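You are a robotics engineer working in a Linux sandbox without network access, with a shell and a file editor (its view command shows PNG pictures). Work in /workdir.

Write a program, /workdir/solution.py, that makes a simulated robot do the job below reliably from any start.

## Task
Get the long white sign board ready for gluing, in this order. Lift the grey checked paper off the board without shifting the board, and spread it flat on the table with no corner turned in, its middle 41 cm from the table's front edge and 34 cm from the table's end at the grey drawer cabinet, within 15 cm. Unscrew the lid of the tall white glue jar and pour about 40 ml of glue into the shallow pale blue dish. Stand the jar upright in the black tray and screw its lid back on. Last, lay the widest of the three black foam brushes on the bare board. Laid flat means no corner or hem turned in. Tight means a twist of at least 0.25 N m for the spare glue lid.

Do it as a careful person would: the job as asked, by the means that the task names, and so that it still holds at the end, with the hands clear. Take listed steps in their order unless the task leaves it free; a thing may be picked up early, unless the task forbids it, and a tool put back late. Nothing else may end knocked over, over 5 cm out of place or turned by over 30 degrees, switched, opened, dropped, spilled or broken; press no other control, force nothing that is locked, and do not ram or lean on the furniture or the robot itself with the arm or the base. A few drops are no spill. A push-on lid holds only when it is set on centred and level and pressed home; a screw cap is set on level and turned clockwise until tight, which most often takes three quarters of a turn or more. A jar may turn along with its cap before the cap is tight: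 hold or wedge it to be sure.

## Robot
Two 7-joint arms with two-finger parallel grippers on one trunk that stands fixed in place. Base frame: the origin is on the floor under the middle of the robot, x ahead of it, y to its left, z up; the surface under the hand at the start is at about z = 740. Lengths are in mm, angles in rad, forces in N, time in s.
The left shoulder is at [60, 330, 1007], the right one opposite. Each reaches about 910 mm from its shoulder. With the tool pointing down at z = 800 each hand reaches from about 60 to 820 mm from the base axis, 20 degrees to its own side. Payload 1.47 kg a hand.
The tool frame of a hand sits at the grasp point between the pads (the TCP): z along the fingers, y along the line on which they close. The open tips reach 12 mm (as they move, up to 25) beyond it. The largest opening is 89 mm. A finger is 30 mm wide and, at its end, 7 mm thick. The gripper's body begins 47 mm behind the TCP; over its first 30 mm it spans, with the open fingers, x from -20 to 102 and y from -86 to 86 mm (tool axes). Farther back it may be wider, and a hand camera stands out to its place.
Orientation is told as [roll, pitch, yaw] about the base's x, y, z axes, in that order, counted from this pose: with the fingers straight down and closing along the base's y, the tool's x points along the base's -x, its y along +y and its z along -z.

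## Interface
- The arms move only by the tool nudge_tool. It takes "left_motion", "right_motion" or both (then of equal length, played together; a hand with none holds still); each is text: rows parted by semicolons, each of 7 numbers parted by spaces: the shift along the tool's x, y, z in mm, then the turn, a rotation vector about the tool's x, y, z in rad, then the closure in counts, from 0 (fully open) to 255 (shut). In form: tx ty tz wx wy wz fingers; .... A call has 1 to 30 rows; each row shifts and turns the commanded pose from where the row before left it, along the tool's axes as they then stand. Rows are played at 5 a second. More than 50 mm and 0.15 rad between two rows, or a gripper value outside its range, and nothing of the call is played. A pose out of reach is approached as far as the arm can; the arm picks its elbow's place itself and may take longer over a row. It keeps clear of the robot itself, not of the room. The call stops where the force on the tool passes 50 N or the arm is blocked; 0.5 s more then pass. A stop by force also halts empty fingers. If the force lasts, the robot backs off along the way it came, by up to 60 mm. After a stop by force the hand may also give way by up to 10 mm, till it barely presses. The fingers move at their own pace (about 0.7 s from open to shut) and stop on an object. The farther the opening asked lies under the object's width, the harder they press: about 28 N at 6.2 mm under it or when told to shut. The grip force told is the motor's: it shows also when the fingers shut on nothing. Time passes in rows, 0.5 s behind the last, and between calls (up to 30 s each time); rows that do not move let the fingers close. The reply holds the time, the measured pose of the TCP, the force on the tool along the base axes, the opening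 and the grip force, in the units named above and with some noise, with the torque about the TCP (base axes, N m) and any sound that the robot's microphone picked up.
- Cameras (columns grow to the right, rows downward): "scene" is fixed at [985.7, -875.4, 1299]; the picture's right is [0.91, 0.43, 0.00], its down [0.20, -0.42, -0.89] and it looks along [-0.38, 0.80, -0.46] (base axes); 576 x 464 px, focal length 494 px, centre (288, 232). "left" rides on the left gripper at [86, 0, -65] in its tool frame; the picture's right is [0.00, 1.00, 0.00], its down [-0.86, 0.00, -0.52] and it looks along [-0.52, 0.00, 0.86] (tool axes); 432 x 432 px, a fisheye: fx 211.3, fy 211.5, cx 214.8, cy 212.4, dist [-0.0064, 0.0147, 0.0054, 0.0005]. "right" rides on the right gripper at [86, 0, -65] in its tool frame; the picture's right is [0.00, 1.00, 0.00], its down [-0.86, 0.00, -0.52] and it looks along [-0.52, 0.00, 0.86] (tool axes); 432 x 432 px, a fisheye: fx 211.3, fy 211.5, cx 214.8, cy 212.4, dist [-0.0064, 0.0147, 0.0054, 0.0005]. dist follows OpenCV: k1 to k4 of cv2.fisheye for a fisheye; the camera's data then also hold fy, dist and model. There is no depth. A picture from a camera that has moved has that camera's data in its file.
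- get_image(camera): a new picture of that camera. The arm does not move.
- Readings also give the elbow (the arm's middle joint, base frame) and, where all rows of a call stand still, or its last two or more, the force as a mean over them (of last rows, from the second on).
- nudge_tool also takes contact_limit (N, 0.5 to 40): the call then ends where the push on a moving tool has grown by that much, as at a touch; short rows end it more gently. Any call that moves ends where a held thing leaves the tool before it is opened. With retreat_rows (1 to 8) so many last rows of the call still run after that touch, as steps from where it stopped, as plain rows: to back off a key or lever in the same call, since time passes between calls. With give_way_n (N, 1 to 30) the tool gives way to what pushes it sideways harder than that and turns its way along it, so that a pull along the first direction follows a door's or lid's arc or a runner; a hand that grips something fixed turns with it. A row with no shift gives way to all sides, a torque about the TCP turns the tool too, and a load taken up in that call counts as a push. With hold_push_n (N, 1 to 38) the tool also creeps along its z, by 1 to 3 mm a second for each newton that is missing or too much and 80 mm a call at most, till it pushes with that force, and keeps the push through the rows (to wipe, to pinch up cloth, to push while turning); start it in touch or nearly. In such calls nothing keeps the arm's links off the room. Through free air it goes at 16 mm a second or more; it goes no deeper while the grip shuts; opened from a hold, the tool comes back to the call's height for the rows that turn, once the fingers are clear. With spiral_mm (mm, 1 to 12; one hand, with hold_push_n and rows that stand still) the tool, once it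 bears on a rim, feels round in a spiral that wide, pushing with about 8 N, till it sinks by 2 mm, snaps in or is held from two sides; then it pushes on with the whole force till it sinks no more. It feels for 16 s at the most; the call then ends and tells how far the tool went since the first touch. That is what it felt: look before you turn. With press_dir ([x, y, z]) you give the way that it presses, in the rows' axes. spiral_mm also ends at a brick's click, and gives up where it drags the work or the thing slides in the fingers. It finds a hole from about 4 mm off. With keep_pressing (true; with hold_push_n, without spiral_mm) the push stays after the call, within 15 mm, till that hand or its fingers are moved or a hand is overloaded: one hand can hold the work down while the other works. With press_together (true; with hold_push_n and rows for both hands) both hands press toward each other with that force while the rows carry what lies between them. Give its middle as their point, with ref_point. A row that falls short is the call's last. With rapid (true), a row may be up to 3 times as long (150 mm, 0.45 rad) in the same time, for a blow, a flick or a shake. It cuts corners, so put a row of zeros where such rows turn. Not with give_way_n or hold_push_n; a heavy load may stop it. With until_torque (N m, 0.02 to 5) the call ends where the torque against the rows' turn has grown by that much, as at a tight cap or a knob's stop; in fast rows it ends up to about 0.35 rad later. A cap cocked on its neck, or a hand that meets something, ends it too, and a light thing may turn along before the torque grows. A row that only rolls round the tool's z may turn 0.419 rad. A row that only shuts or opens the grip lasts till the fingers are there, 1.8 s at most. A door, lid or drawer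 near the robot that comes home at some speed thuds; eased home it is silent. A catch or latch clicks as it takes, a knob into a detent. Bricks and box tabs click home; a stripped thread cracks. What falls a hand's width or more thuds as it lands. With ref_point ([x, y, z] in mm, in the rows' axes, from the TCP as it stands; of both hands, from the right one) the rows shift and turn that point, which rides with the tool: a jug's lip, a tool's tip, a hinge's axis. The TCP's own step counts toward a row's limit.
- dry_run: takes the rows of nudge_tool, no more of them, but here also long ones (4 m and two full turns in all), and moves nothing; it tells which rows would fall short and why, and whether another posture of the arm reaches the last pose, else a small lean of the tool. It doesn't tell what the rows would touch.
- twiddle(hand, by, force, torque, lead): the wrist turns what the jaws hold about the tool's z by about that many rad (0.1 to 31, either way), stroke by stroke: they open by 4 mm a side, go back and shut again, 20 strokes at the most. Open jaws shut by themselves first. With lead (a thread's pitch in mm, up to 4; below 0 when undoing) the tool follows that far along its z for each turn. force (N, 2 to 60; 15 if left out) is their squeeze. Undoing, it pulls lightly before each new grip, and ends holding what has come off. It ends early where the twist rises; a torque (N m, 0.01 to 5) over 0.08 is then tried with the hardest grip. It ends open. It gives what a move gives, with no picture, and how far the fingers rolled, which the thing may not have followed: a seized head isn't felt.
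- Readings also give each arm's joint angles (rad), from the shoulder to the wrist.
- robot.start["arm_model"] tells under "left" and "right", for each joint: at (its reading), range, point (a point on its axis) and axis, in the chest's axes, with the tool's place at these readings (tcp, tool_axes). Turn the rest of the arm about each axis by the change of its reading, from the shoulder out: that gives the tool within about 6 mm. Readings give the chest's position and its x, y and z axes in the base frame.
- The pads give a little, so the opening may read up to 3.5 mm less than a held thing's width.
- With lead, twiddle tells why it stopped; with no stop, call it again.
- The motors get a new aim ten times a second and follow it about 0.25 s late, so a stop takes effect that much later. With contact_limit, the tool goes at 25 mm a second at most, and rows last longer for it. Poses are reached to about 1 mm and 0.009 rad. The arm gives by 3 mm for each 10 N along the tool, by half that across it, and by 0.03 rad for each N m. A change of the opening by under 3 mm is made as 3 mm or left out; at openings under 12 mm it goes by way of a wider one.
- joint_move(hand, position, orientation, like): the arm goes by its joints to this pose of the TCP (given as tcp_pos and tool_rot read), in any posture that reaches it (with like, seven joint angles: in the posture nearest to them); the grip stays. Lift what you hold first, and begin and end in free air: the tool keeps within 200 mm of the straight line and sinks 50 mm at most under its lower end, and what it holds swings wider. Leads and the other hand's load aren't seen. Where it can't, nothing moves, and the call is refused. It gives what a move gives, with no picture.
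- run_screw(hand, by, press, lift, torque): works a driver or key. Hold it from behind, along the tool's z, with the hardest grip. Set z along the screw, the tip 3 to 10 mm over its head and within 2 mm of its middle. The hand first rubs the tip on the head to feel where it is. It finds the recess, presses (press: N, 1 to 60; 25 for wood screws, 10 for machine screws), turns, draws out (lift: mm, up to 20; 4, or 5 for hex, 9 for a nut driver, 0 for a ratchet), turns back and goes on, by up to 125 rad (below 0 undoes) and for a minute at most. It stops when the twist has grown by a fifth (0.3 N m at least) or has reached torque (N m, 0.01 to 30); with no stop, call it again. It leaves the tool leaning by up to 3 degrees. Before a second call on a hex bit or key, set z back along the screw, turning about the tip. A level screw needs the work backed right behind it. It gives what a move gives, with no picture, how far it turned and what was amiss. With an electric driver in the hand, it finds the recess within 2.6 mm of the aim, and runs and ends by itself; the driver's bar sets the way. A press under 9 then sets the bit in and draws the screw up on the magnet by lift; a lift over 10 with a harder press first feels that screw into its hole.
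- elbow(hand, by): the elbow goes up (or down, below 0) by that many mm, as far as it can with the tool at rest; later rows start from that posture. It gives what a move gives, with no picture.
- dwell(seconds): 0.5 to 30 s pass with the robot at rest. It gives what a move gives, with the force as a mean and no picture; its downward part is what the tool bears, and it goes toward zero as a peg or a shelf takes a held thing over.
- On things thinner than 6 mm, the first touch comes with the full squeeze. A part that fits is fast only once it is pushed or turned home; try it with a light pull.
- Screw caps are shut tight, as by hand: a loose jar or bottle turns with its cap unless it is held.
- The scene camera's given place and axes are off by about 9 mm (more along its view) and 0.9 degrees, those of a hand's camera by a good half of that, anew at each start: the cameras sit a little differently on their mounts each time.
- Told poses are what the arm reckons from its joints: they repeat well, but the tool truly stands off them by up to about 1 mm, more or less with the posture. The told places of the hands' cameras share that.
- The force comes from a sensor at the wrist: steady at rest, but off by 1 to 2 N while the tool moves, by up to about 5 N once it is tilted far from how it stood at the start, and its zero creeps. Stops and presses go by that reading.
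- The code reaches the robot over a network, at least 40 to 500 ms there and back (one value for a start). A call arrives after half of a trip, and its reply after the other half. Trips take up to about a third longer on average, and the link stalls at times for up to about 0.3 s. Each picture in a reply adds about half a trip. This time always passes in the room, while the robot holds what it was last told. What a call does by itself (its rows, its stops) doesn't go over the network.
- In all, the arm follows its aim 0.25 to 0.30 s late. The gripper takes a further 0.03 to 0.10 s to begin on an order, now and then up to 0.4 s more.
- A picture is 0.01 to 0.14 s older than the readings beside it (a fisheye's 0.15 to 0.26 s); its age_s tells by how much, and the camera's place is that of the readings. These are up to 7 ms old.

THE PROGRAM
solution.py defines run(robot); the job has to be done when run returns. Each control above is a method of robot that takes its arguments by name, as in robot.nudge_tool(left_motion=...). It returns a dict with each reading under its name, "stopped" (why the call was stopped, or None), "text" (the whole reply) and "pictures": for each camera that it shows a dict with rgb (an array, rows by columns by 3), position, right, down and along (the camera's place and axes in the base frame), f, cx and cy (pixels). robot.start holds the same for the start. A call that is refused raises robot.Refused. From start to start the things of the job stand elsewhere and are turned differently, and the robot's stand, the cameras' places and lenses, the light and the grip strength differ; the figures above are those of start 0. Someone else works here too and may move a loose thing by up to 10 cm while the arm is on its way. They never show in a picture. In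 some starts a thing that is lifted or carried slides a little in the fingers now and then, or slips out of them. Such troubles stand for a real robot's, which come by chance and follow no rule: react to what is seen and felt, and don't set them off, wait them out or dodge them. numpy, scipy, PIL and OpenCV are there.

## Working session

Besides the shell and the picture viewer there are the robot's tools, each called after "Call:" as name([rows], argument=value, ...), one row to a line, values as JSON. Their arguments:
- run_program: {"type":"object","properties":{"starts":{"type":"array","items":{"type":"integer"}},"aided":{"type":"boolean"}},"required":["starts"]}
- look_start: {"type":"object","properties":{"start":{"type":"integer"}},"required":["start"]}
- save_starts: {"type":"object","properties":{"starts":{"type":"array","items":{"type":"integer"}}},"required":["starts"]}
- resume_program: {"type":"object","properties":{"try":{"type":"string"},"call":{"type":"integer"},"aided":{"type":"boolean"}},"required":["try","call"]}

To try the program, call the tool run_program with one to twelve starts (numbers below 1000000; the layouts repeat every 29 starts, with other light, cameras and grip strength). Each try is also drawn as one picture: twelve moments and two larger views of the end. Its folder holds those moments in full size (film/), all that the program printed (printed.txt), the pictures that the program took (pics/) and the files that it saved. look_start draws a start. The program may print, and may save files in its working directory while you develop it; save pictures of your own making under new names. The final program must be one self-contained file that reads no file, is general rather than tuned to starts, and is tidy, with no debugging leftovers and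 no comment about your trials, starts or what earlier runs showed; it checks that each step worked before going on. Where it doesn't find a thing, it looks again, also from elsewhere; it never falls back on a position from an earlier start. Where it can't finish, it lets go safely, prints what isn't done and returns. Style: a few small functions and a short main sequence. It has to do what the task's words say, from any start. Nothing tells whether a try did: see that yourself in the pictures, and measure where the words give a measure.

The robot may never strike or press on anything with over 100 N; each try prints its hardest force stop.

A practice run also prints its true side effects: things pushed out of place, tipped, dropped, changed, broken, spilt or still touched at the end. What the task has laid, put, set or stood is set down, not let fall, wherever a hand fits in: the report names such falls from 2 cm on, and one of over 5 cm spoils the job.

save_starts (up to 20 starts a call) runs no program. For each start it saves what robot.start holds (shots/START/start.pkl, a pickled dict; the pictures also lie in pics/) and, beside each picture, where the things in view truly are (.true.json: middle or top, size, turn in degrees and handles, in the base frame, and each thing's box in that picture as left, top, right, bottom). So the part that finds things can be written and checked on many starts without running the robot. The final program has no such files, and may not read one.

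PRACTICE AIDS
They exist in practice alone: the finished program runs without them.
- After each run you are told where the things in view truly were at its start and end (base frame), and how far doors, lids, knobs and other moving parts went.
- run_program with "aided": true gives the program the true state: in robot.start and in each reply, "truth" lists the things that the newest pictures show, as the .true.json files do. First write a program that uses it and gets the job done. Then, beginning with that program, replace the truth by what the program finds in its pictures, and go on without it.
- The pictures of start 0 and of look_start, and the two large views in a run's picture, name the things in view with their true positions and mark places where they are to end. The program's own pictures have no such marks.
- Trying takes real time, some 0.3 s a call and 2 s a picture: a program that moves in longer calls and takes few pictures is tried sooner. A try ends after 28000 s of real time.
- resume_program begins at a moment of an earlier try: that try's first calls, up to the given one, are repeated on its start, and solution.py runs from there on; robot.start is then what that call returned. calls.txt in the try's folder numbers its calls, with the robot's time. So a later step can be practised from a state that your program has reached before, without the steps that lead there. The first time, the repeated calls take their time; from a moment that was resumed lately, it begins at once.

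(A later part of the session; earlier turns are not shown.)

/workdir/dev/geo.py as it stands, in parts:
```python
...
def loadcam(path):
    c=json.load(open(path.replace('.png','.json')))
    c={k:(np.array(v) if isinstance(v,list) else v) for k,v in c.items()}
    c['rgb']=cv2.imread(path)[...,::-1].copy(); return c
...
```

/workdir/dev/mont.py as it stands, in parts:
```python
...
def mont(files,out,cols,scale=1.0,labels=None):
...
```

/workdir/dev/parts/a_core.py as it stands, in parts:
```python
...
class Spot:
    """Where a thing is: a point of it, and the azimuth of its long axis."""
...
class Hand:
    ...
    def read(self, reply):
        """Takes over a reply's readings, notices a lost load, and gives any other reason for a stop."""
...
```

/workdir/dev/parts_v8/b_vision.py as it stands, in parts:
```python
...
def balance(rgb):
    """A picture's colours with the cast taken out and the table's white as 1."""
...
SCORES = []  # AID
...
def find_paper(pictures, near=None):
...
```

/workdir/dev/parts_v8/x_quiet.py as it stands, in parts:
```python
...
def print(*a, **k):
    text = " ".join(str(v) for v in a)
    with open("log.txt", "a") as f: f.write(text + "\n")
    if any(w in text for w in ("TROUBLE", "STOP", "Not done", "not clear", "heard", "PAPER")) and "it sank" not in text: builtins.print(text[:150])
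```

Call:
run_program(starts=[215,216,217,218,219,220,221,222,223,224,225,226])

```text
start 215: the program ran to its end; ended at 574 s after 265 calls; force stops 0; side effects: none; picture: runs/072_start215/film.png
truly, at the start (base frame, mm): long gingham paper middle [816.0, -235.0, 745.0], its own corners [[679.0, -154.0, 745.0], [673.0, -304.0, 745.0], [952.0, -316.0, 745.0], [959.0, -166.0, 745.0]], 100% lying open; left of the table top [635.0, 70.0, 740.0], turned -90.0 degrees; spare glue jar middle [248.0, -442.0, 788.0], turned -40.0 degrees; glue dish middle [480.0, -160.0, 757.0], turned -90.0 degrees; black drip tray top [306.0, -186.0, 743.0], turned -71.0 degrees; wide foam brush middle [352.0, -292.0, 746.0], turned 176.0 degrees; long sign board middle [903.0, -234.0, 742.0], turned -89.0 degrees; spare glue lid middle [248.0, -442.0, 832.0], turned -40.0 degrees; house-shaped wooden box middle [643.0, -539.0, 758.0], turned -130.0 degrees; red house plaque middle [639.0, -543.0, 749.0], turned -130.0 degrees; wide foam brush head middle [273.0, -286.0, 747.0]; black candle holder middle [737.0, -530.0, 799.0], turned -90.0 degrees; black drip tray middle [305.0, -187.0, 748.0], turned -71.0 degrees; masking tape roll middle [818.0, -512.0, 849.0], turned -55.0 degrees; round foam dauber head middle [802.0, -522.0, 804.0]
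truly, at the end (base frame, mm): long gingham paper middle [623.0, 89.0, 747.0], its own corners [[475.0, 136.0, 744.0], [492.0, 5.0, 740.0], [771.0, 32.0, 740.0], [751.0, 181.0, 740.0]], 99% lying open; left of the table top [635.0, 70.0, 740.0], turned -90.0 degrees; spare glue jar middle [307.0, -181.0, 792.0], turned -60.0 degrees; glue dish middle [480.0, -160.0, 757.0], turned -90.0 degrees; black drip tray top [307.0, -182.0, 743.0], turned -74.0 degrees; wide foam brush middle [800.0, -234.0, 750.0], turned 2.0 degrees; long sign board middle [903.0, -234.0, 742.0], turned -89.0 degrees; house-shaped wooden box middle [643.0, -539.0, 758.0], turned -130.0 degrees; red house plaque middle [639.0, -543.0, 749.0], turned -130.0 degrees
Setback: the brush slipped out of the fingers

start 216: the program ran to its end; ended at 414 s after 218 calls; force stops 0; side effects: none; picture: runs/072_start216/film.png
truly, at the start (base frame, mm): long gingham paper middle [995.0, -139.0, 745.0], its own corners [[1149.0, -177.0, 745.0], [1112.0, -32.0, 745.0], [841.0, -101.0, 745.0], [878.0, -247.0, 745.0]], 100% lying open; left of the table top [635.0, 170.0, 740.0], turned -90.0 degrees; spare glue jar middle [336.0, -31.0, 788.0], turned -16.0 degrees; glue dish middle [480.0, -60.0, 757.0], turned -90.0 degrees; black drip tray top [409.0, -328.0, 743.0], turned -8.0 degrees; wide foam brush middle [297.0, -506.0, 746.0], turned -12.0 degrees; long sign board middle [912.0, -165.0, 742.0], turned 108.0 degrees; spare glue lid middle [336.0, -31.0, 832.0], turned -16.0 degrees; black drip tray middle [409.0, -330.0, 748.0], turned -8.0 degrees; house-shaped wooden box middle [643.0, -439.0, 758.0], turned -130.0 degrees; red house plaque middle [639.0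, -443.0, 749.0], turned -130.0 degrees; black candle holder middle [737.0, -430.0, 799.0], turned -90.0 degrees; wide foam brush head middle [374.0, -523.0, 747.0]; masking tape roll middle [818.0, -412.0, 849.0], turned -55.0 degrees; round foam dauber head middle [802.0, -422.0, 804.0]; short foam dauber head middle [817.0, -392.0, 793.0]
truly, at the end (base frame, mm): long gingham paper middle [619.0, 192.0, 743.0], its own corners [[760.0, 120.0, 740.0], [757.0, 270.0, 740.0], [477.0, 260.0, 744.0], [480.0, 119.0, 746.0]], 100% lying open; left of the table top [635.0, 170.0, 740.0], turned -90.0 degrees; spare glue jar middle [408.0, -335.0, 792.0], turned -28.0 degrees; glue dish middle [480.0, -60.0, 757.0], turned -90.0 degrees; black drip tray top [409.0, -328.0, 743.0], turned -8.0 degrees; wide foam brush middle [748.0, -216.0, 751.0], turned 18.0 degrees; long sign board middle [912.0, -165.0, 742.0], turned 108.0 degrees; spare glue lid middle [408.0, -335.0, 836.0], turned 12.0 degrees; black drip tray middle [409.0, -330.0, 748.0], turned -8.0 degrees

start 217: the program ran to its end; ended at 504 s after 220 calls; force stops 0; side effects: none; picture: runs/072_start217/film.png
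truly, at the start (base frame, mm): long gingham paper middle [790.0, -66.0, 745.0], its own corners [[634.0, -33.0, 745.0], [676.0, -177.0, 745.0], [945.0, -99.0, 745.0], [903.0, 45.0, 745.0]], 100% lying open; left of the table top [635.0, 220.0, 740.0], turned -90.0 degrees; spare glue jar middle [374.0, 28.0, 788.0], turned -53.0 degrees; glue dish middle [480.0, -10.0, 757.0], turned -90.0 degrees; black drip tray top [270.0, -202.0, 743.0], turned -5.0 degrees; wide foam brush middle [259.0, -554.0, 746.0], turned 44.0 degrees; long sign board middle [872.0, -37.0, 742.0], turned -70.0 degrees; spare glue lid middle [374.0, 28.0, 832.0], turned -53.0 degrees; black drip tray middle [270.0, -204.0, 748.0], turned -5.0 degrees; house-shaped wooden box middle [643.0, -389.0, 758.0], turned -130.0 degrees; red house plaque middle [639.0, -393.0, 749.0], turned -130.0 degrees; wide foam brush head middle [316.0, -499.0, 747.0]; black candle holder middle [737.0, -380.0, 799.0], turned -90.0 degrees
truly, at the end (base frame, mm): long gingham paper middle [618.0, 250.0, 749.0], its own corners [[473.0, 299.0, 749.0], [485.0, 178.0, 741.0], [763.0, 188.0, 740.0], [749.0, 338.0, 740.0]], 97% lying open; left of the table top [635.0, 220.0, 740.0], turned -90.0 degrees; spare glue jar middle [271.0, -203.0, 792.0], turned -75.0 degrees; glue dish middle [480.0, -10.0, 757.0], turned -90.0 degrees; black drip tray top [271.0, -202.0, 743.0], turned -5.0 degrees; wide foam brush middle [714.0, -95.0, 751.0], turned 19.0 degrees; long sign board middle [872.0, -37.0, 742.0], turned -70.0 degrees; blue rag middle [589.0, 466.0, 743.0], its own corners [[507.0, 536.0, 743.0], [519.0, 389.0, 743.0], [665.0, 397.0, 746.0], [655.0, 544.0, 743.0]], 100% lying open

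start 218: the program ran to its end; ended at 473 s after 224 calls; force stops 0; side effects: none; picture: runs/072_start218/film.png
truly, at the start (base frame, mm): long gingham paper middle [767.0, -139.0, 745.0], its own corners [[640.0, -44.0, 745.0], [617.0, -192.0, 745.0], [894.0, -235.0, 745.0], [917.0, -87.0, 745.0]], 100% lying open; left of the table top [635.0, 170.0, 740.0], turned -90.0 degrees; spare glue jar middle [289.0, -228.0, 788.0], turned 18.0 degrees; glue dish middle [480.0, -60.0, 757.0], turned -90.0 degrees; black drip tray top [327.0, -12.0, 743.0], turned 92.0 degrees; wide foam brush middle [381.0, -340.0, 746.0], turned 54.0 degrees; long sign board middle [854.0, -148.0, 742.0], turned -95.0 degrees; spare glue lid middle [289.0, -228.0, 832.0], turned 18.0 degrees; black drip tray middle [328.0, -12.0, 748.0], turned 92.0 degrees; wide foam brush head middle [427.0, -276.0, 747.0]
truly, at the end (base frame, mm): long gingham paper middle [633.0, 184.0, 743.0], its own corners [[703.0, 325.0, 740.0], [553.0, 319.0, 740.0], [560.0, 46.0, 744.0], [710.0, 48.0, 741.0]], 100% lying open; left of the table top [635.0, 170.0, 740.0], turned -90.0 degrees; spare glue jar middle [332.0, -13.0, 792.0], turned 18.0 degrees; glue dish middle [480.0, -60.0, 757.0], turned -90.0 degrees; black drip tray top [327.0, -12.0, 743.0], turned 92.0 degrees; wide foam brush middle [753.0, -137.0, 751.0], turned -6.0 degrees; long sign board middle [854.0, -148.0, 742.0], turned -95.0 degrees

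start 219: the program ran to its end; ended at 438 s after 213 calls; force stops 0; side effects: none; picture: runs/072_start219/film.png
truly, at the start (base frame, mm): long gingham paper middle [853.0, 40.0, 745.0], its own corners [[937.0, 175.0, 745.0], [787.0, 185.0, 745.0], [769.0, -95.0, 745.0], [919.0, -104.0, 745.0]], 100% lying open; left of the table top [635.0, 170.0, 740.0], turned -90.0 degrees; spare glue jar middle [289.0, -322.0, 788.0], turned -108.0 degrees; glue dish middle [480.0, -60.0, 757.0], turned -90.0 degrees; black drip tray top [286.0, -149.0, 743.0], turned 102.0 degrees; wide foam brush middle [465.0, -290.0, 746.0], turned -163.0 degrees; long sign board middle [852.0, -47.0, 742.0], turned 180.0 degrees; spare glue lid middle [289.0, -322.0, 832.0], turned -108.0 degrees; wide foam brush head middle [390.0, -313.0, 747.0]; house-shaped wooden box middle [643.0, -439.0, 758.0], turned -130.0 degrees; red house plaque middle [639.0, -443.0, 749.0], turned -130.0 degrees; black candle holder middle [737.0, -430.0, 799.0], turned -90.0 degrees; black drip tray middle [287.0, -149.0, 748.0], turned 102.0 degrees; masking tape roll middle [818.0, -411.0, 849.0], turned -55.0 degrees; round foam dauber head middle [802.0, -422.0, 804.0]
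truly, at the end (base frame, mm): long gingham paper middle [627.0, 181.0, 743.0], its own corners [[707.0, 316.0, 741.0], [557.0, 319.0, 740.0], [543.0, 51.0, 741.0], [692.0, 37.0, 741.0]], 100% lying open; left of the table top [635.0, 170.0, 740.0], turned -90.0 degrees; spare glue jar middle [285.0, -149.0, 792.0], turned -122.0 degrees; glue dish middle [480.0, -60.0, 757.0], turned -90.0 degrees; black drip tray top [286.0, -149.0, 743.0], turned 103.0 degrees; wide foam brush middle [862.0, -142.0, 751.0], turned -114.0 degrees; long sign board middle [849.0, -46.0, 742.0], turned 179.0 degrees
truly, parts that move: brayer roller turns from 0 (shut) to 360 (open) degrees: -0.3 at the start, -0.3 to -0.3 on the way, -0.3 at the end

start 220: the program ran to its end; ended at 495 s after 216 calls; force stops 0; side effects: none; picture: runs/072_start220/film.png
truly, at the start (base frame, mm): long gingham paper middle [833.0, -188.0, 745.0], its own corners [[701.0, -99.0, 745.0], [686.0, -248.0, 745.0], [964.0, -277.0, 745.0], [980.0, -128.0, 745.0]], 100% lying open; left of the table top [635.0, 170.0, 740.0], turned -90.0 degrees; spare glue jar middle [433.0, -377.0, 788.0], turned 3.0 degrees; glue dish middle [480.0, -60.0, 757.0], turned -90.0 degrees; black drip tray top [288.0, -150.0, 743.0], turned 88.0 degrees; wide foam brush middle [421.0, -179.0, 746.0], turned -60.0 degrees; long sign board middle [920.0, -192.0, 742.0], turned -92.0 degrees; spare glue lid middle [433.0, -377.0, 832.0], turned 3.0 degrees; wide foam brush head middle [460.0, -247.0, 747.0]; black drip tray middle [289.0, -150.0, 748.0], turned 88.0 degrees; house-shaped wooden box middle [643.0, -439.0, 758.0], turned -130.0 degrees; red house plaque middle [639.0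, -443.0, 749.0], turned -130.0 degrees; black candle holder middle [737.0, -430.0, 799.0], turned -90.0 degrees
truly, at the end (base frame, mm): long gingham paper middle [620.0, 187.0, 746.0], its own corners [[479.0, 254.0, 741.0], [479.0, 121.0, 741.0], [759.0, 111.0, 740.0], [759.0, 261.0, 740.0]], 100% lying open; left of the table top [635.0, 170.0, 740.0], turned -90.0 degrees; spare glue jar middle [289.0, -151.0, 792.0], turned -21.0 degrees; glue dish middle [480.0, -60.0, 757.0], turned -90.0 degrees; black drip tray top [288.0, -150.0, 743.0], turned 88.0 degrees; wide foam brush middle [752.0, -185.0, 751.0], turned -3.0 degrees; long sign board middle [920.0, -192.0, 742.0], turned -92.0 degrees

start 221: the program ran to its end; ended at 424 s after 225 calls; force stops 0; side effects: none; picture: runs/072_start221/film.png
truly, at the start (base frame, mm): long gingham paper middle [792.0, -175.0, 745.0], its own corners [[682.0, -61.0, 745.0], [635.0, -203.0, 745.0], [902.0, -290.0, 745.0], [948.0, -147.0, 745.0]], 100% lying open; left of the table top [635.0, 120.0, 740.0], turned -90.0 degrees; spare glue jar middle [385.0, -457.0, 788.0], turned -78.0 degrees; glue dish middle [480.0, -110.0, 757.0], turned -90.0 degrees; black drip tray top [318.0, -194.0, 743.0], turned -136.0 degrees; wide foam brush middle [315.0, -368.0, 746.0], turned 38.0 degrees; long sign board middle [876.0, -198.0, 742.0], turned -104.0 degrees; spare glue lid middle [385.0, -457.0, 832.0], turned -78.0 degrees; wide foam brush head middle [376.0, -319.0, 747.0]; black drip tray middle [317.0, -193.0, 748.0], turned -136.0 degrees; house-shaped wooden box middle [643.0, -489.0, 758.0], turned -130.0 degrees; red house plaque middle [639.0, -493.0, 749.0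], turned -130.0 degrees; black candle holder middle [737.0, -480.0, 799.0], turned -90.0 degrees
truly, at the end (base frame, mm): long gingham paper middle [628.0, 130.0, 744.0], its own corners [[714.0, 261.0, 741.0], [565.0, 270.0, 740.0], [536.0, 7.0, 740.0], [685.0, -15.0, 740.0]], 100% lying open; left of the table top [635.0, 120.0, 740.0], turned -90.0 degrees; spare glue jar middle [313.0, -193.0, 792.0], turned -114.0 degrees; glue dish middle [480.0, -110.0, 757.0], turned -90.0 degrees; black drip tray top [318.0, -194.0, 743.0], turned -136.0 degrees; wide foam brush middle [788.0, -172.0, 751.0], turned 165.0 degrees; long sign board middle [876.0, -198.0, 742.0], turned -105.0 degrees

start 222: the program ran to its end; ended at 444 s after 225 calls; force stops 0; side effects: none; picture: runs/072_start222/film.png
truly, at the start (base frame, mm): long gingham paper middle [988.0, -175.0, 745.0], its own corners [[1128.0, -251.0, 745.0], [1128.0, -101.0, 745.0], [848.0, -99.0, 745.0], [848.0, -249.0, 745.0]], 100% lying open; left of the table top [685.0, 170.0, 740.0], turned -90.0 degrees; spare glue jar middle [357.0, -319.0, 788.0], turned 60.0 degrees; glue dish middle [530.0, -60.0, 757.0], turned -90.0 degrees; black drip tray top [345.0, -30.0, 743.0], turned 87.0 degrees; wide foam brush middle [449.0, -366.0, 746.0], turned -114.0 degrees; long sign board middle [901.0, -179.0, 742.0], turned 93.0 degrees; spare glue lid middle [357.0, -319.0, 832.0], turned 60.0 degrees; black drip tray middle [346.0, -30.0, 748.0], turned 87.0 degrees; wide foam brush head middle [417.0, -438.0, 747.0]
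truly, at the end (base frame, mm): long gingham paper middle [679.0, 190.0, 744.0], its own corners [[821.0, 121.0, 740.0], [815.0, 271.0, 740.0], [535.0, 254.0, 742.0], [541.0, 115.0, 744.0]], 100% lying open; left of the table top [685.0, 170.0, 740.0], turned -90.0 degrees; spare glue jar middle [345.0, -30.0, 792.0], turned 56.0 degrees; glue dish middle [530.0, -60.0, 757.0], turned -90.0 degrees; black drip tray top [345.0, -30.0, 743.0], turned 87.0 degrees; wide foam brush middle [731.0, -187.0, 751.0], turned 3.0 degrees; long sign board middle [901.0, -179.0, 742.0], turned 93.0 degrees

start 223: the program ran to its end; ended at 613 s after 323 calls; force stops 0; side effects: none; picture: runs/072_start223/film.png
truly, at the start (base frame, mm): long gingham paper middle [822.0, -191.0, 745.0], its own corners [[710.0, -304.0, 745.0], [854.0, -346.0, 745.0], [933.0, -78.0, 745.0], [789.0, -35.0, 745.0]], 100% lying open; left of the table top [635.0, 120.0, 740.0], turned -90.0 degrees; spare glue jar middle [276.0, -87.0, 788.0], turned 174.0 degrees; glue dish middle [480.0, -110.0, 757.0], turned -90.0 degrees; black drip tray top [443.0, -380.0, 743.0], turned 162.0 degrees; wide foam brush middle [261.0, -430.0, 745.0], turned 144.0 degrees; long sign board middle [842.0, -106.0, 742.0], turned -13.0 degrees; black drip tray middle [443.0, -379.0, 748.0], turned 162.0 degrees; spare glue lid middle [276.0, -87.0, 832.0], turned 174.0 degrees; house-shaped wooden box middle [643.0, -489.0, 758.0], turned -130.0 degrees; red house plaque middle [639.0, -493.0, 749.0], turned -130.0 degrees; black candle holder middle [737.0, -480.0, 799.0], turned -90.0 degrees; masking tape roll middle [818.0, -461.0, 849.0], turned -55.0 degrees; round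 foam dauber head middle [802.0, -472.0, 804.0]; short foam dauber head middle [817.0, -442.0, 793.0]; mesh pen cup middle [818.0, -461.0, 792.0], turned -90.0 degrees
truly, at the end (base frame, mm): long gingham paper middle [621.0, 133.0, 744.0], its own corners [[536.0, 7.0, 740.0], [685.0, -9.0, 740.0], [698.0, 267.0, 740.0], [548.0, 264.0, 740.0]], 99% lying open; left of the table top [635.0, 120.0, 740.0], turned -90.0 degrees; spare glue jar middle [444.0, -378.0, 792.0], turned -152.0 degrees; glue dish middle [480.0, -110.0, 757.0], turned -90.0 degrees; black drip tray top [443.0, -380.0, 743.0], turned 162.0 degrees; wide foam brush middle [823.0, -133.0, 751.0], turned 40.0 degrees; long sign board middle [842.0, -106.0, 742.0], turned -13.0 degrees; spare glue lid middle [444.0, -378.0, 836.0], turned -147.0 degrees; black drip tray middle [444.0, -379.0, 748.0], turned 162.0 degrees
Setback: the paper did not come along
Setback: the jar slipped out of the fingers
Setback: the jar is not where it was
Setback: the jar is not where it was
Setback: the jar is not where it was
Setback: the jar is not where it was
Setback: the jar is not where it was
Setback: the brush slipped out of the fingers

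start 224: the program ran to its end; ended at 483 s after 216 calls; force stops 0; side effects: none; picture: runs/072_start224/film.png
truly, at the start (base frame, mm): long gingham paper middle [772.0, -70.0, 745.0], its own corners [[645.0, 25.0, 745.0], [623.0, -124.0, 745.0], [900.0, -165.0, 745.0], [922.0, -16.0, 745.0]], 100% lying open; left of the table top [635.0, 170.0, 740.0], turned -90.0 degrees; spare glue jar middle [474.0, -197.0, 788.0], turned 116.0 degrees; glue dish middle [480.0, -60.0, 757.0], turned -90.0 degrees; black drip tray top [287.0, -115.0, 743.0], turned -47.0 degrees; wide foam brush middle [403.0, -325.0, 746.0], turned 159.0 degrees; long sign board middle [859.0, -78.0, 742.0], turned -95.0 degrees; spare glue lid middle [474.0, -197.0, 832.0], turned 116.0 degrees; wide foam brush head middle [329.0, -297.0, 747.0]; black drip tray middle [286.0, -116.0, 748.0], turned -47.0 degrees; house-shaped wooden box middle [643.0, -439.0, 758.0], turned -130.0 degrees; red house plaque middle [639.0, -443.0, 749.0], turned -130.0 degrees
truly, at the end (base frame, mm): long gingham paper middle [631.0, 194.0, 745.0], its own corners [[488.0, 258.0, 741.0], [493.0, 121.0, 741.0], [773.0, 124.0, 740.0], [768.0, 273.0, 740.0]], 100% lying open; left of the table top [635.0, 170.0, 740.0], turned -90.0 degrees; spare glue jar middle [282.0, -118.0, 792.0], turned 127.0 degrees; glue dish middle [480.0, -60.0, 757.0], turned -90.0 degrees; black drip tray top [287.0, -115.0, 743.0], turned -47.0 degrees; wide foam brush middle [767.0, -68.0, 751.0], turned 175.0 degrees; long sign board middle [859.0, -78.0, 742.0], turned -95.0 degrees

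start 225: the program ran to its end; ended at 164 s after 85 calls; force stops 0; side effects: none; picture: runs/072_start225/film.png
truly, at the start (base frame, mm): long gingham paper middle [746.0, -179.0, 745.0], its own corners [[620.0, -83.0, 745.0], [596.0, -230.0, 745.0], [872.0, -276.0, 745.0], [897.0, -128.0, 745.0]], 100% lying open; left of the table top [635.0, 170.0, 740.0], turned -90.0 degrees; spare glue jar middle [471.0, -339.0, 788.0], turned -73.0 degrees; glue dish middle [480.0, -60.0, 757.0], turned -90.0 degrees; black drip tray top [277.0, -248.0, 743.0], turned 179.0 degrees; wide foam brush middle [427.0, -415.0, 746.0], turned -16.0 degrees; long sign board middle [833.0, -189.0, 742.0], turned -96.0 degrees; spare glue lid middle [471.0, -339.0, 832.0], turned -73.0 degrees; wide foam brush head middle [502.0, -437.0, 747.0]; house-shaped wooden box middle [643.0, -439.0, 758.0], turned -130.0 degrees; red house plaque middle [639.0, -443.0, 749.0], turned -130.0 degrees; black drip tray middle [277.0, -247.0, 748.0], turned 179.0 degrees; black candle holder middle [737.0, -430.0, 799.0], turned -90.0 degrees; masking tape roll middle [818.0, -412.0, 849.0], turned -55.0 degrees; round foam dauber head middle [802.0, -422.0, 804.0]; red h letter middle [710.0, -635.0, 743.0], turned -86.0 degrees
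truly, at the end (base frame, mm): long gingham paper middle [751.0, -185.0, 757.0], its own corners [[628.0, -91.0, 779.0], [606.0, -238.0, 762.0], [869.0, -286.0, 761.0], [901.0, -140.0, 773.0]], 100% lying open; left of the table top [635.0, 170.0, 740.0], turned -90.0 degrees; spare glue jar middle [471.0, -339.0, 788.0], turned -73.0 degrees; glue dish middle [480.0, -60.0, 757.0], turned -90.0 degrees; black drip tray top [277.0, -248.0, 743.0], turned 179.0 degrees; wide foam brush middle [427.0, -415.0, 746.0], turned -16.0 degrees; long sign board middle [833.0, -189.0, 742.0], turned -96.0 degrees; spare glue lid middle [471.0, -339.0, 832.0], turned -73.0 degrees; wide foam brush head middle [502.0, -437.0, 747.0]
Setback: the paper did not come along
Setback: the paper is not where it was
Setback: the paper is not where it was
Setback: the paper is not where it was
Setback: the paper is not where it was
Setback: the paper is not where it was
Setback: the paper is not where it was
Setback: the paper is not where it was
Not done (the paper is not where it was): spread the paper on the table, unscrew the lid, pour the glue, stand the jar in the tray, screw the lid on, lay the brush on the board.

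start 226: the program ran to its end; ended at 526 s after 238 calls; force stops 0; side effects: none; picture: runs/072_start226/film.png
truly, at the start (base frame, mm): long gingham paper middle [705.0, -235.0, 745.0], its own corners [[566.0, -158.0, 745.0], [564.0, -308.0, 745.0], [844.0, -313.0, 745.0], [846.0, -163.0, 745.0]], 100% lying open; left of the table top [635.0, 170.0, 740.0], turned -90.0 degrees; spare glue jar middle [456.0, -172.0, 788.0], turned -123.0 degrees; glue dish middle [480.0, -60.0, 757.0], turned -90.0 degrees; black drip tray top [325.0, -32.0, 743.0], turned -133.0 degrees; wide foam brush middle [314.0, -370.0, 746.0], turned -50.0 degrees; long sign board middle [792.0, -232.0, 742.0], turned -87.0 degrees; spare glue lid middle [456.0, -172.0, 832.0], turned -123.0 degrees; wide foam brush head middle [365.0, -430.0, 747.0]; black drip tray middle [324.0, -31.0, 748.0], turned -133.0 degrees; house-shaped wooden box middle [643.0, -439.0, 758.0], turned -130.0 degrees; red house plaque middle [639.0, -443.0, 749.0], turned -130.0 degrees; black candle holder middle [737.0, -430.0, 799.0], turned -90.0 degrees
truly, at the end (base frame, mm): long gingham paper middle [624.0, 169.0, 744.0], its own corners [[687.0, 312.0, 742.0], [538.0, 294.0, 742.0], [556.0, 32.0, 740.0], [706.0, 36.0, 740.0]], 99% lying open; left of the table top [635.0, 170.0, 740.0], turned -90.0 degrees; spare glue jar middle [328.0, -32.0, 792.0], turned -102.0 degrees; glue dish middle [480.0, -60.0, 757.0], turned -90.0 degrees; black drip tray top [325.0, -32.0, 743.0], turned -133.0 degrees; wide foam brush middle [689.0, -235.0, 751.0], turned 1.0 degrees; long sign board middle [792.0, -232.0, 742.0], turned -87.0 degrees
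Setback: the paper did not come along
```

```bash
cd /workdir/runs; ls 072_start225/pics | grep png | tr '\n' ' '; echo; ls 072_start223/pics | grep png | sed -n '15,75p' | tr '\n' ' '; cat > /workdir/dev/t31.py <<'EOF'
import sys,glob,re,json,numpy as np
sys.path.insert(0,'/workdir/dev')
from geo import loadcam
from mont import mont
exec(open('/workdir/dev/parts/a_core.py').read()+open('/workdir/dev/parts/b_vision.py').read())
fs=sorted(f for f in glob.glob('/workdir/runs/072_start225/pics/*.png') if 'scene' not in f)[8:]
for f in fs:
    c=loadcam(f); c['rgb']=balance(c['rgb']); c['in_front']=[]
    s=find_paper([c],Spot(np.array([750.,-185,740]))); print(f[-13:],c['position'],s and (s.point.round(),round(np.degrees(s.azimuth))),round(SCORES[-1],2))
mont(fs[:6],'/workdir/v/a.png',3,1.1,[f[-13:] for f in fs[:6]])
EOF
python3 /workdir/dev/t31.py
```

```text
000_left.png 000_right.png 000_scene.png 002_right.png 005_left.png 007_right.png 009_right.png 012_left.png 014_left.png 018_right.png 022_right.png 037_right.png 041_right.png 047_right.png 051_right.png 059_right.png 062_right.png 069_right.png 072_right.png 079_right.png 082_right.png 089_right.png 092_right.png 099_right.png 103_right.png 
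066_right.png 069_right.png 071_right.png 073_right.png 086_right.png 130_right.png 132_right.png 135_right.png 137_right.png 140_right.png 142_right.png 144_right.png 147_right.png 150_left.png 154_right.png 156_right.png 158_right.png 161_right.png 163_right.png 166_right.png 169_left.png 172_right.png 175_right.png 177_right.png 180_right.png 183_left.png 187_right.png 189_right.png 191_right.png 205_right.png 209_right.png 212_right.png 215_right.png 218_right.png 221_right.png 224_right.png 227_right.png 231_right.png 234_right.png 237_right.png 240_right.png 254_right.png 264_right.png 267_right.png 317_right.png 320_right.png 324_right.png 337_right.png 341_right.png 345_right.png 360_right.png 363_right.png 018_right.png [ 767.4 -178.5 1067.8] (array([ 748., -183.,  740.]), 170) 0.88
022_right.png [ 751.8 -157.8  956.3] (array([ 752., -183.,  740.]), 171) 0.87
037_right.png [ 770.1 -181.1 1068.4] (array([ 759., -195.,  740.]), 163) 0.76
041_right.png [ 767.  -170.2  957. ] (array([ 734., -176.,  740.]), 173) 0.75
047_right.png [ 752.  -170.5 1068.3] (array([ 762., -196.,  740.]), 163) 0.76
051_right.png [ 772.6 -161.2  947.6] (array([ 733., -179.,  740.]), 174) 0.76
059_right.png [ 799.2 -161.5 1061.4] (array([ 760., -195.,  740.]), 163) 0.76
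062_right.png [ 727.4 -186.9  939.8] (array([ 730., -170.,  740.]), 172) 0.79
069_right.png [ 748.4 -167.9 1069. ] (array([ 761., -196.,  740.]), 163) 0.76
072_right.png [ 728.3 -186.   940.6] (array([ 729., -169.,  740.]), 172) 0.78
079_right.png [ 748.7 -166.3 1069.2] (array([ 762., -196.,  740.]), 163) 0.76
082_right.png [ 773.2 -161.2  948. ] (array([ 734., -179.,  740.]), 174) 0.76
089_right.png [ 752.1 -174.6 1068.8] (array([ 762., -195.,  740.]), 163) 0.76
092_right.png [ 767.  -181.3  962.8] (array([ 734., -175.,  740.]), 173) 0.74
099_right.png [ 672.9 -187.6 1063.8] (array([ 763., -198.,  740.]), 162) 0.75
103_right.png [ 773.2 -163.   947.9] (array([ 733., -179.,  740.]), 175) 0.76
```

View /workdir/runs/072_start225/film.png

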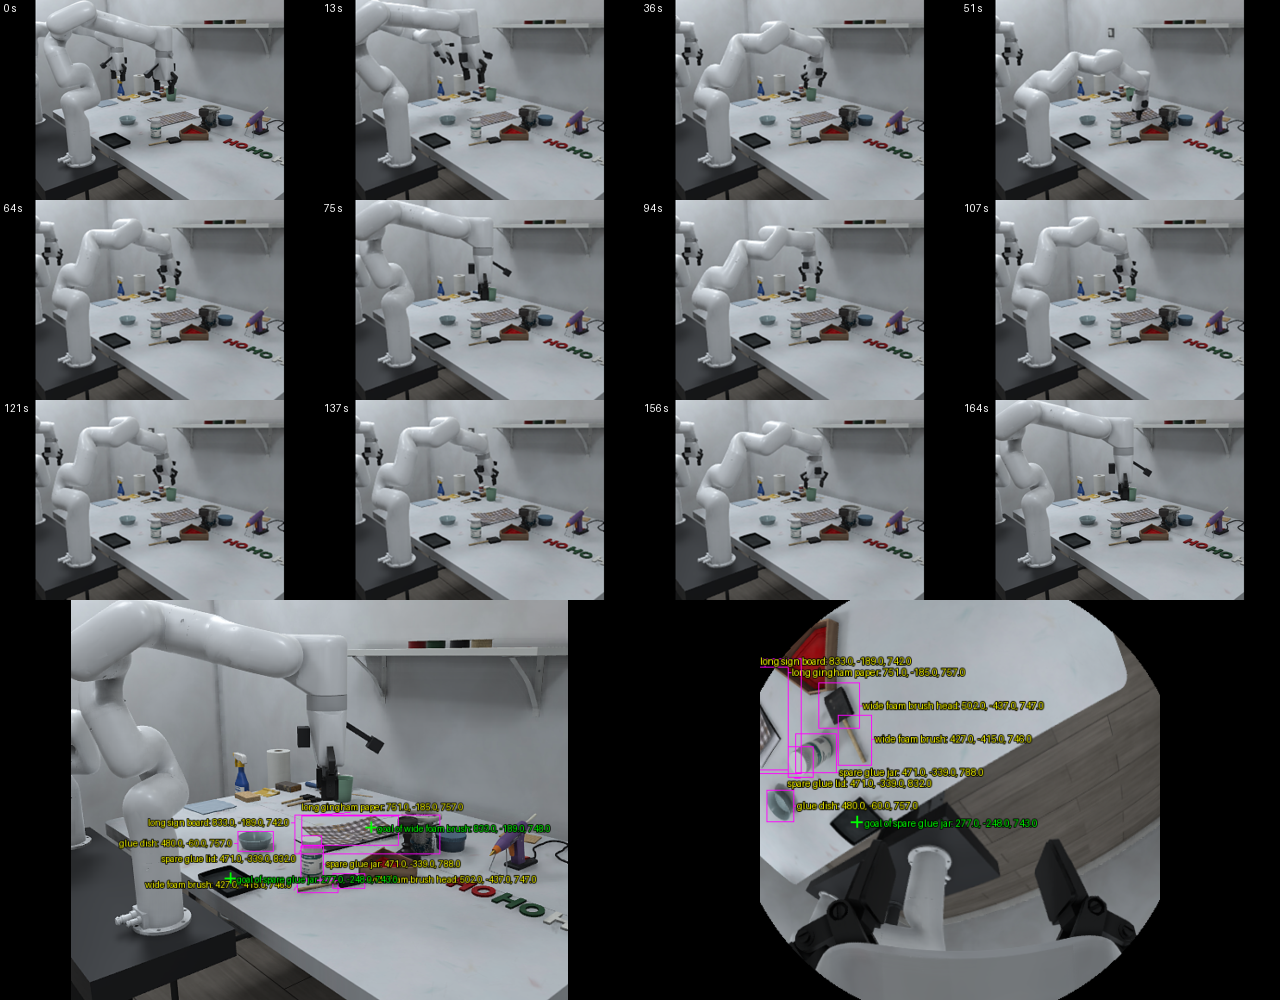

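```bash
cd /workdir; cmp solution.py dev/final_b.py && echo same; wc -l solution.py; grep -n "def move_paper" -A70 solution.py
```

```text
same
1448 solution.py
808:def move_paper(bench):
809-    """Pinches the paper up by one edge and lets it spring open at its place, unless it lies there."""
810-    paper, goal = bench.locate("paper", 330), bench.spots["corner"].point + PAPER_GOAL
811-    if apart(paper.point, goal) < 90:
812-        return bench.locate("board", 400)
813-    options, carry = [], TABLE + 135
814-    for hand, quarter, lean, azimuth in itertools.product(bench.hands, range(4), np.arange(0, 0.85, 0.1), (-0.3, 0.0, 0.3)):
815-        back, side = PAPER_SIZE[quarter % 2] / 2 - PINCH_INSET, paper.azimuth + quarter * np.pi / 2
816-        take = tip_pose(at_height(paper.point, BOARD_TOP) - back * heading(side), side, lean)
817-        lay = tip_pose(goal - back * heading(azimuth), azimuth, lean)
818-        options.append((hand, lean + 0.3 * (quarter % 2 == 0) + abs(azimuth), [raised(take, carry), take, raised(take, carry), raised(lay, carry), lay]))
819-    hand, (_, take, lift, over, lay) = bench.go(options, bench.things(), PINCH)
820-    bench.confirm(hand, "paper", 30)
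821-    pinch(hand, take, min(bench.setbacks, 3))
822-    hand.move(lift, step=10)
823-    if hand.width < 0.7:
824-        raise Trouble("the paper did not come along")
825-    hand.carry("paper")
826-    hand.move(over, above(lay, 14), step=18, swing=0.07)
827-    bench.spots["paper"] = Spot(goal)
828-    hand.touch(above(lay, -12), 2)
829-    hand.release(14, 22, 30, 30)
830-    hand.move(above(lay, 60), step=10)
831-
832-
833-# ---------------------------------------------------------------- taking the jar
834-
835-HOLD_LEAN, HOLD_HEIGHT, HOLD_SHORT = np.pi / 2 - 0.175, 59.0, 10.0
836-CARRY = DISH_TOP + 20 + HOLD_HEIGHT
837-LID_GRIP, LID_OPENING, STROKE, PITCH = LID_ON_JAR + 9, 65.0, 0.8, 3.0
838-LID_CARRY = TRAVEL - LID_ON_JAR + LID_HEIGHT
839-
840-
841-def hold_pose(foot, azimuth):
842-    """A level hand round the body of a standing jar."""
843-    return foot + HOLD_HEIGHT * UP - HOLD_SHORT * heading(azimuth), pointing(azimuth, HOLD_LEAN)
844-
845-
846-def pour_pose(hand, dish, azimuth, tilt):
847-    """The held jar tilted with its lip over the middle of the dish."""
848-    along = heading(azimuth)
849-    lip = (JAR_HEIGHT - HOLD_HEIGHT) * np.sin(tilt) + 22 * np.cos(tilt) - 5
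850-    p = at_height(dish, CARRY) - hand.sign * lip * np.cross(UP, along) - HOLD_SHORT * along
851-    return p, turn(-hand.sign * tilt * along) @ pointing(azimuth, HOLD_LEAN)
852-
853-
854-def lid_path(holder, foot, azimuth):
855-    """Over the lid, then round it at both ends of a stroke, with the camera away from the hand that holds the jar."""
856-    p, middle = foot + LID_GRIP * UP, azimuth + 0.15 * holder.sign
857-    return [(at_height(p, TRAVEL), pointing(middle))] + [(p, pointing(middle + way * STROKE / 2)) for way in (-1, 1)]
858-
859-
860-def hold_azimuths(hand):
861-    return -hand.sign * np.arange(0.7, 2.4, 0.2)
862-
863-
864-def lid_rooms(bench, holder, foot):
865-    paths = [lid_path(holder, foot, azimuth) for azimuth in hold_azimuths(holder)]
866-    return rehearse(bench.other(holder).arm, paths, bench.things(jar=False), LID_OPENING)[0]
867-
868-
869-def plan_hold(bench, holder, foot):
870-    """The best way for this hand to hold a jar that stands there, with pouring and the tray in mind: room, azimuth, posture."""
871-    dish, tray, azimuths = bench.spots["dish"].point, at_height(bench.spots["tray"].point, TRAY_FLOOR), hold_azimuths(holder)
872-    pairs, paths = list(itertools.product(azimuths, azimuths)), []
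873-    for first, last in pairs:
874-        take, stand = hold_pose(foot, first), hold_pose(tray, last)
875-        pours = [pour_pose(holder, dish, (first + last) / 2, tilt) for tilt in (0, 1.7, 0) if not bench.poured]
876-        paths.append([take, raised(take, CARRY), *pours, raised(stand, CARRY), stand])
877-    rooms, postures = rehearse(holder.arm, paths, bench.things(jar=False), 2 * JAR_RADIUS)
878-    only_passing = bench.jar_open and foot[2] < TRAY_FLOOR
```

```bash
cd /workdir; grep -n "def confirm" -A45 solution.py; grep -n "def locate" -A45 solution.py; grep -n "def sight_jar" -A40 solution.py; cat runs/072_start223/printed.txt | head -60
```

```text
761:    def confirm(self, hand, name, within=15.0):
762-        """Makes sure that a thing is still where it was last seen."""
763-        point, seen = self.spots[name].point, self.glance(hand, name)
764-        if not seen or apart(seen.point, point) > within:
765-            raise Trouble("the %s is not where it was" % name)
766-        return seen
767-
768-    def free_places(self, near, gap):
769-        """Points of the bare table round near, nearest first, that have a gap to everything on it."""
770-        plan = Plan(self.overview, (near, 400), TABLE, 4.0)
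771-        rgb = plan.blur(plan.rgb, 3)
772-        bare = plan.known & (brightness(rgb) > 0.6) & (np.ptp(rgb, axis=2) < 0.08)
773-        gaps = ndimage.distance_transform_edt(bare) * plan.cell
774-        for offset in sorted(ring(40, 315, 45), key=np.linalg.norm):
775-            point = at_height(near[:2] + offset, TABLE)
776-            cell = tuple(np.int32((point[:2] - plan.low) / plan.cell))
777-            if min(gaps[cell], self.gap(point, *self.spots.keys() & {"dish", "tray", "paper", "board", "lid"})) > gap:
778-                yield point
779-
780-    def gap(self, points, *names):
781-        """The least gap between points and these things."""
782-        sizes = dict(tray=TRAY_SIZE, paper=PAPER_SIZE, board=BOARD_SIZE)
783-        gaps = [self.spots[name].outside(points, sizes[name]) if name in sizes else
784-                np.linalg.norm(points[..., :2] - self.spots[name].point[:2], axis=-1) - DISH_RADIUS for name in names]
785-        return np.min(gaps)
786-
787-
788-# ---------------------------------------------------------------- paper
789-
790-PINCH, PINCH_INSET = 26.0, 20.0
791-
792-
793-def tip_pose(point, azimuth, lean):
794-    """The pose in which the lowest edge of the shut fingers lies on point."""
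795-    rot = pointing(azimuth, lean)
796-    return point - rot @ [-15 * np.sign(lean), 0, 24], rot
797-
798-
799-def pinch(hand, take, effort):
800-    """Gathers a small fold between the fingers while their tips bear on the sheet; a wider one with more effort."""
801-    hand.opening = PINCH + 6 * effort
802-    hand.move(above(take, 12))
803-    hand.touch(above(take, -12))
804-    hand.fingers(*[hand.opening] * 3, *np.linspace(hand.opening, SHUT, 8), SHUT, SHUT, SHUT,
805-                 hold_push_n=min(6 + effort, 8), press_dir=(hand.rot.T @ -UP).tolist())
806-
741:    def locate(self, name, distance=280.0):
742-        """Looks at a thing from close by, and if it does not show, from farther off and from other sides."""
743-        for farther, swing in ((0, 0.0), (110, 0.6), (110, -0.6)):
744-            point, options = self.spots[name].point, []
745-            for hand, lean in itertools.product(self.free_hands(), (0.1, 0.25, 0.5, 0.7, 0.9)):
746-                azimuth = azimuth_of(point - hand.arm.shoulder) + swing
747-                cost = abs(lean - 0.25) + apart(point, hand.arm.shoulder) / 1000
748-                options.append((hand, cost, [view_pose(point, distance + farther, azimuth, lean)]))
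749-            if self.glance(self.go(options, self.things())[0], name):
750-                return self.spots[name]
751-        self.survey(name)
752-        return self.spots[name]
753-
754-    def glance(self, hand, name):
755-        """Looks for a thing from where the hand is."""
756-        spot = self.find(name, [self.look(hand)], self.spots[name])
757-        if spot:
758-            self.spots[name] = spot
759-        return spot
760-
761-    def confirm(self, hand, name, within=15.0):
762-        """Makes sure that a thing is still where it was last seen."""
763-        point, seen = self.spots[name].point, self.glance(hand, name)
764-        if not seen or apart(seen.point, point) > within:
765-            raise Trouble("the %s is not where it was" % name)
766-        return seen
767-
768-    def free_places(self, near, gap):
769-        """Points of the bare table round near, nearest first, that have a gap to everything on it."""
770-        plan = Plan(self.overview, (near, 400), TABLE, 4.0)
771-        rgb = plan.blur(plan.rgb, 3)
772-        bare = plan.known & (brightness(rgb) > 0.6) & (np.ptp(rgb, axis=2) < 0.08)
773-        gaps = ndimage.distance_transform_edt(bare) * plan.cell
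774-        for offset in sorted(ring(40, 315, 45), key=np.linalg.norm):
775-            point = at_height(near[:2] + offset, TABLE)
776-            cell = tuple(np.int32((point[:2] - plan.low) / plan.cell))
777-            if min(gaps[cell], self.gap(point, *self.spots.keys() & {"dish", "tray", "paper", "board", "lid"})) > gap:
778-                yield point
779-
780-    def gap(self, points, *names):
781-        """The least gap between points and these things."""
782-        sizes = dict(tray=TRAY_SIZE, paper=PAPER_SIZE, board=BOARD_SIZE)
783-        gaps = [self.spots[name].outside(points, sizes[name]) if name in sizes else
784-                np.linalg.norm(points[..., :2] - self.spots[name].point[:2], axis=-1) - DISH_RADIUS for name in names]
785-        return np.min(gaps)
786-
886:def sight_jar(bench, hand):
887-    """Finds the jar from above in three views, which also show how the hand's camera is off."""
888-    over, options = at_height(bench.spots["jar"].point, TRAVEL), []
889-    for swing in (0, -0.8, 0.8):
890-        first, last = (pointing(azimuth_of(over - hand.arm.shoulder) + swing + way) for way in (-0.55, 0.55))
891-        options += [(hand, 0.1 * abs(swing), [(over + aside * first[:, 1], first), (over, first), (over, last)]) for aside in (-65, 65)]
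892-    effects, points = [], []
893-    for pose in bench.go(options)[1]:
894-        if points:
895-            hand.move(pose)
896-        spot = bench.confirm(hand, "jar", 35)
897-        ray = spot.point + LID_ON_JAR * UP - hand.p - hand.rot @ CAMERA_MOUNT
898-        effects.append(np.hstack([np.eye(2), hand.rot[:2] - np.outer(ray[:2] / ray[2], hand.rot[2])]))
899-        points.append(spot.point[:2].copy())
900-    fit, scatter = np.linalg.lstsq(np.vstack(effects), np.hstack(points), rcond=None)[:2]
901-    if scatter.sum() > 4 or np.linalg.norm(fit[2:]) > 40:
902-        raise Trouble("the views of the jar do not agree")
903-    spot.point[:2] = fit[:2]
904-    hand.camera_error += fit[2:]
905-    return spot.point
906-
907-
908-def grip_lid(hand, pose):
909-    """Comes down round the lid and grips it. Gives the force that was read with nothing held."""
910-    hand.opening = LID_OPENING
911-    hand.move(above(pose, 32), within=0.6)
912-    if hand.touch(pose):
913-        raise Trouble("the fingers do not get round the lid")
914-    idle = hand.feel()
915-    hand.grip(2 * LID_RADIUS, "lid")
916-    return idle
917-
918-
919-def shift_jar(bench, place):
920-    """Carries the shut jar by its lid to a place where a hand gets at its body."""
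921-    hand = min(bench.hands, key=lambda hand: apart(hand.arm.shoulder, bench.spots["jar"].point))
922-    take = sight_jar(bench, hand) + LID_GRIP * UP, hand.rot
923-    lay = place + LID_GRIP * UP, hand.rot
924-    grip_lid(hand, take)
925-    hand.carry("jar")
926-    hand.move(above(take, 40), above(lay, 40), above(lay, 15), step=10)
Setback: the paper did not come along
Setback: the jar slipped out of the fingers
Setback: the jar is not where it was
Setback: the jar is not where it was
Setback: the jar is not where it was
Setback: the jar is not where it was
Setback: the jar is not where it was
Setback: the brush slipped out of the fingers
```

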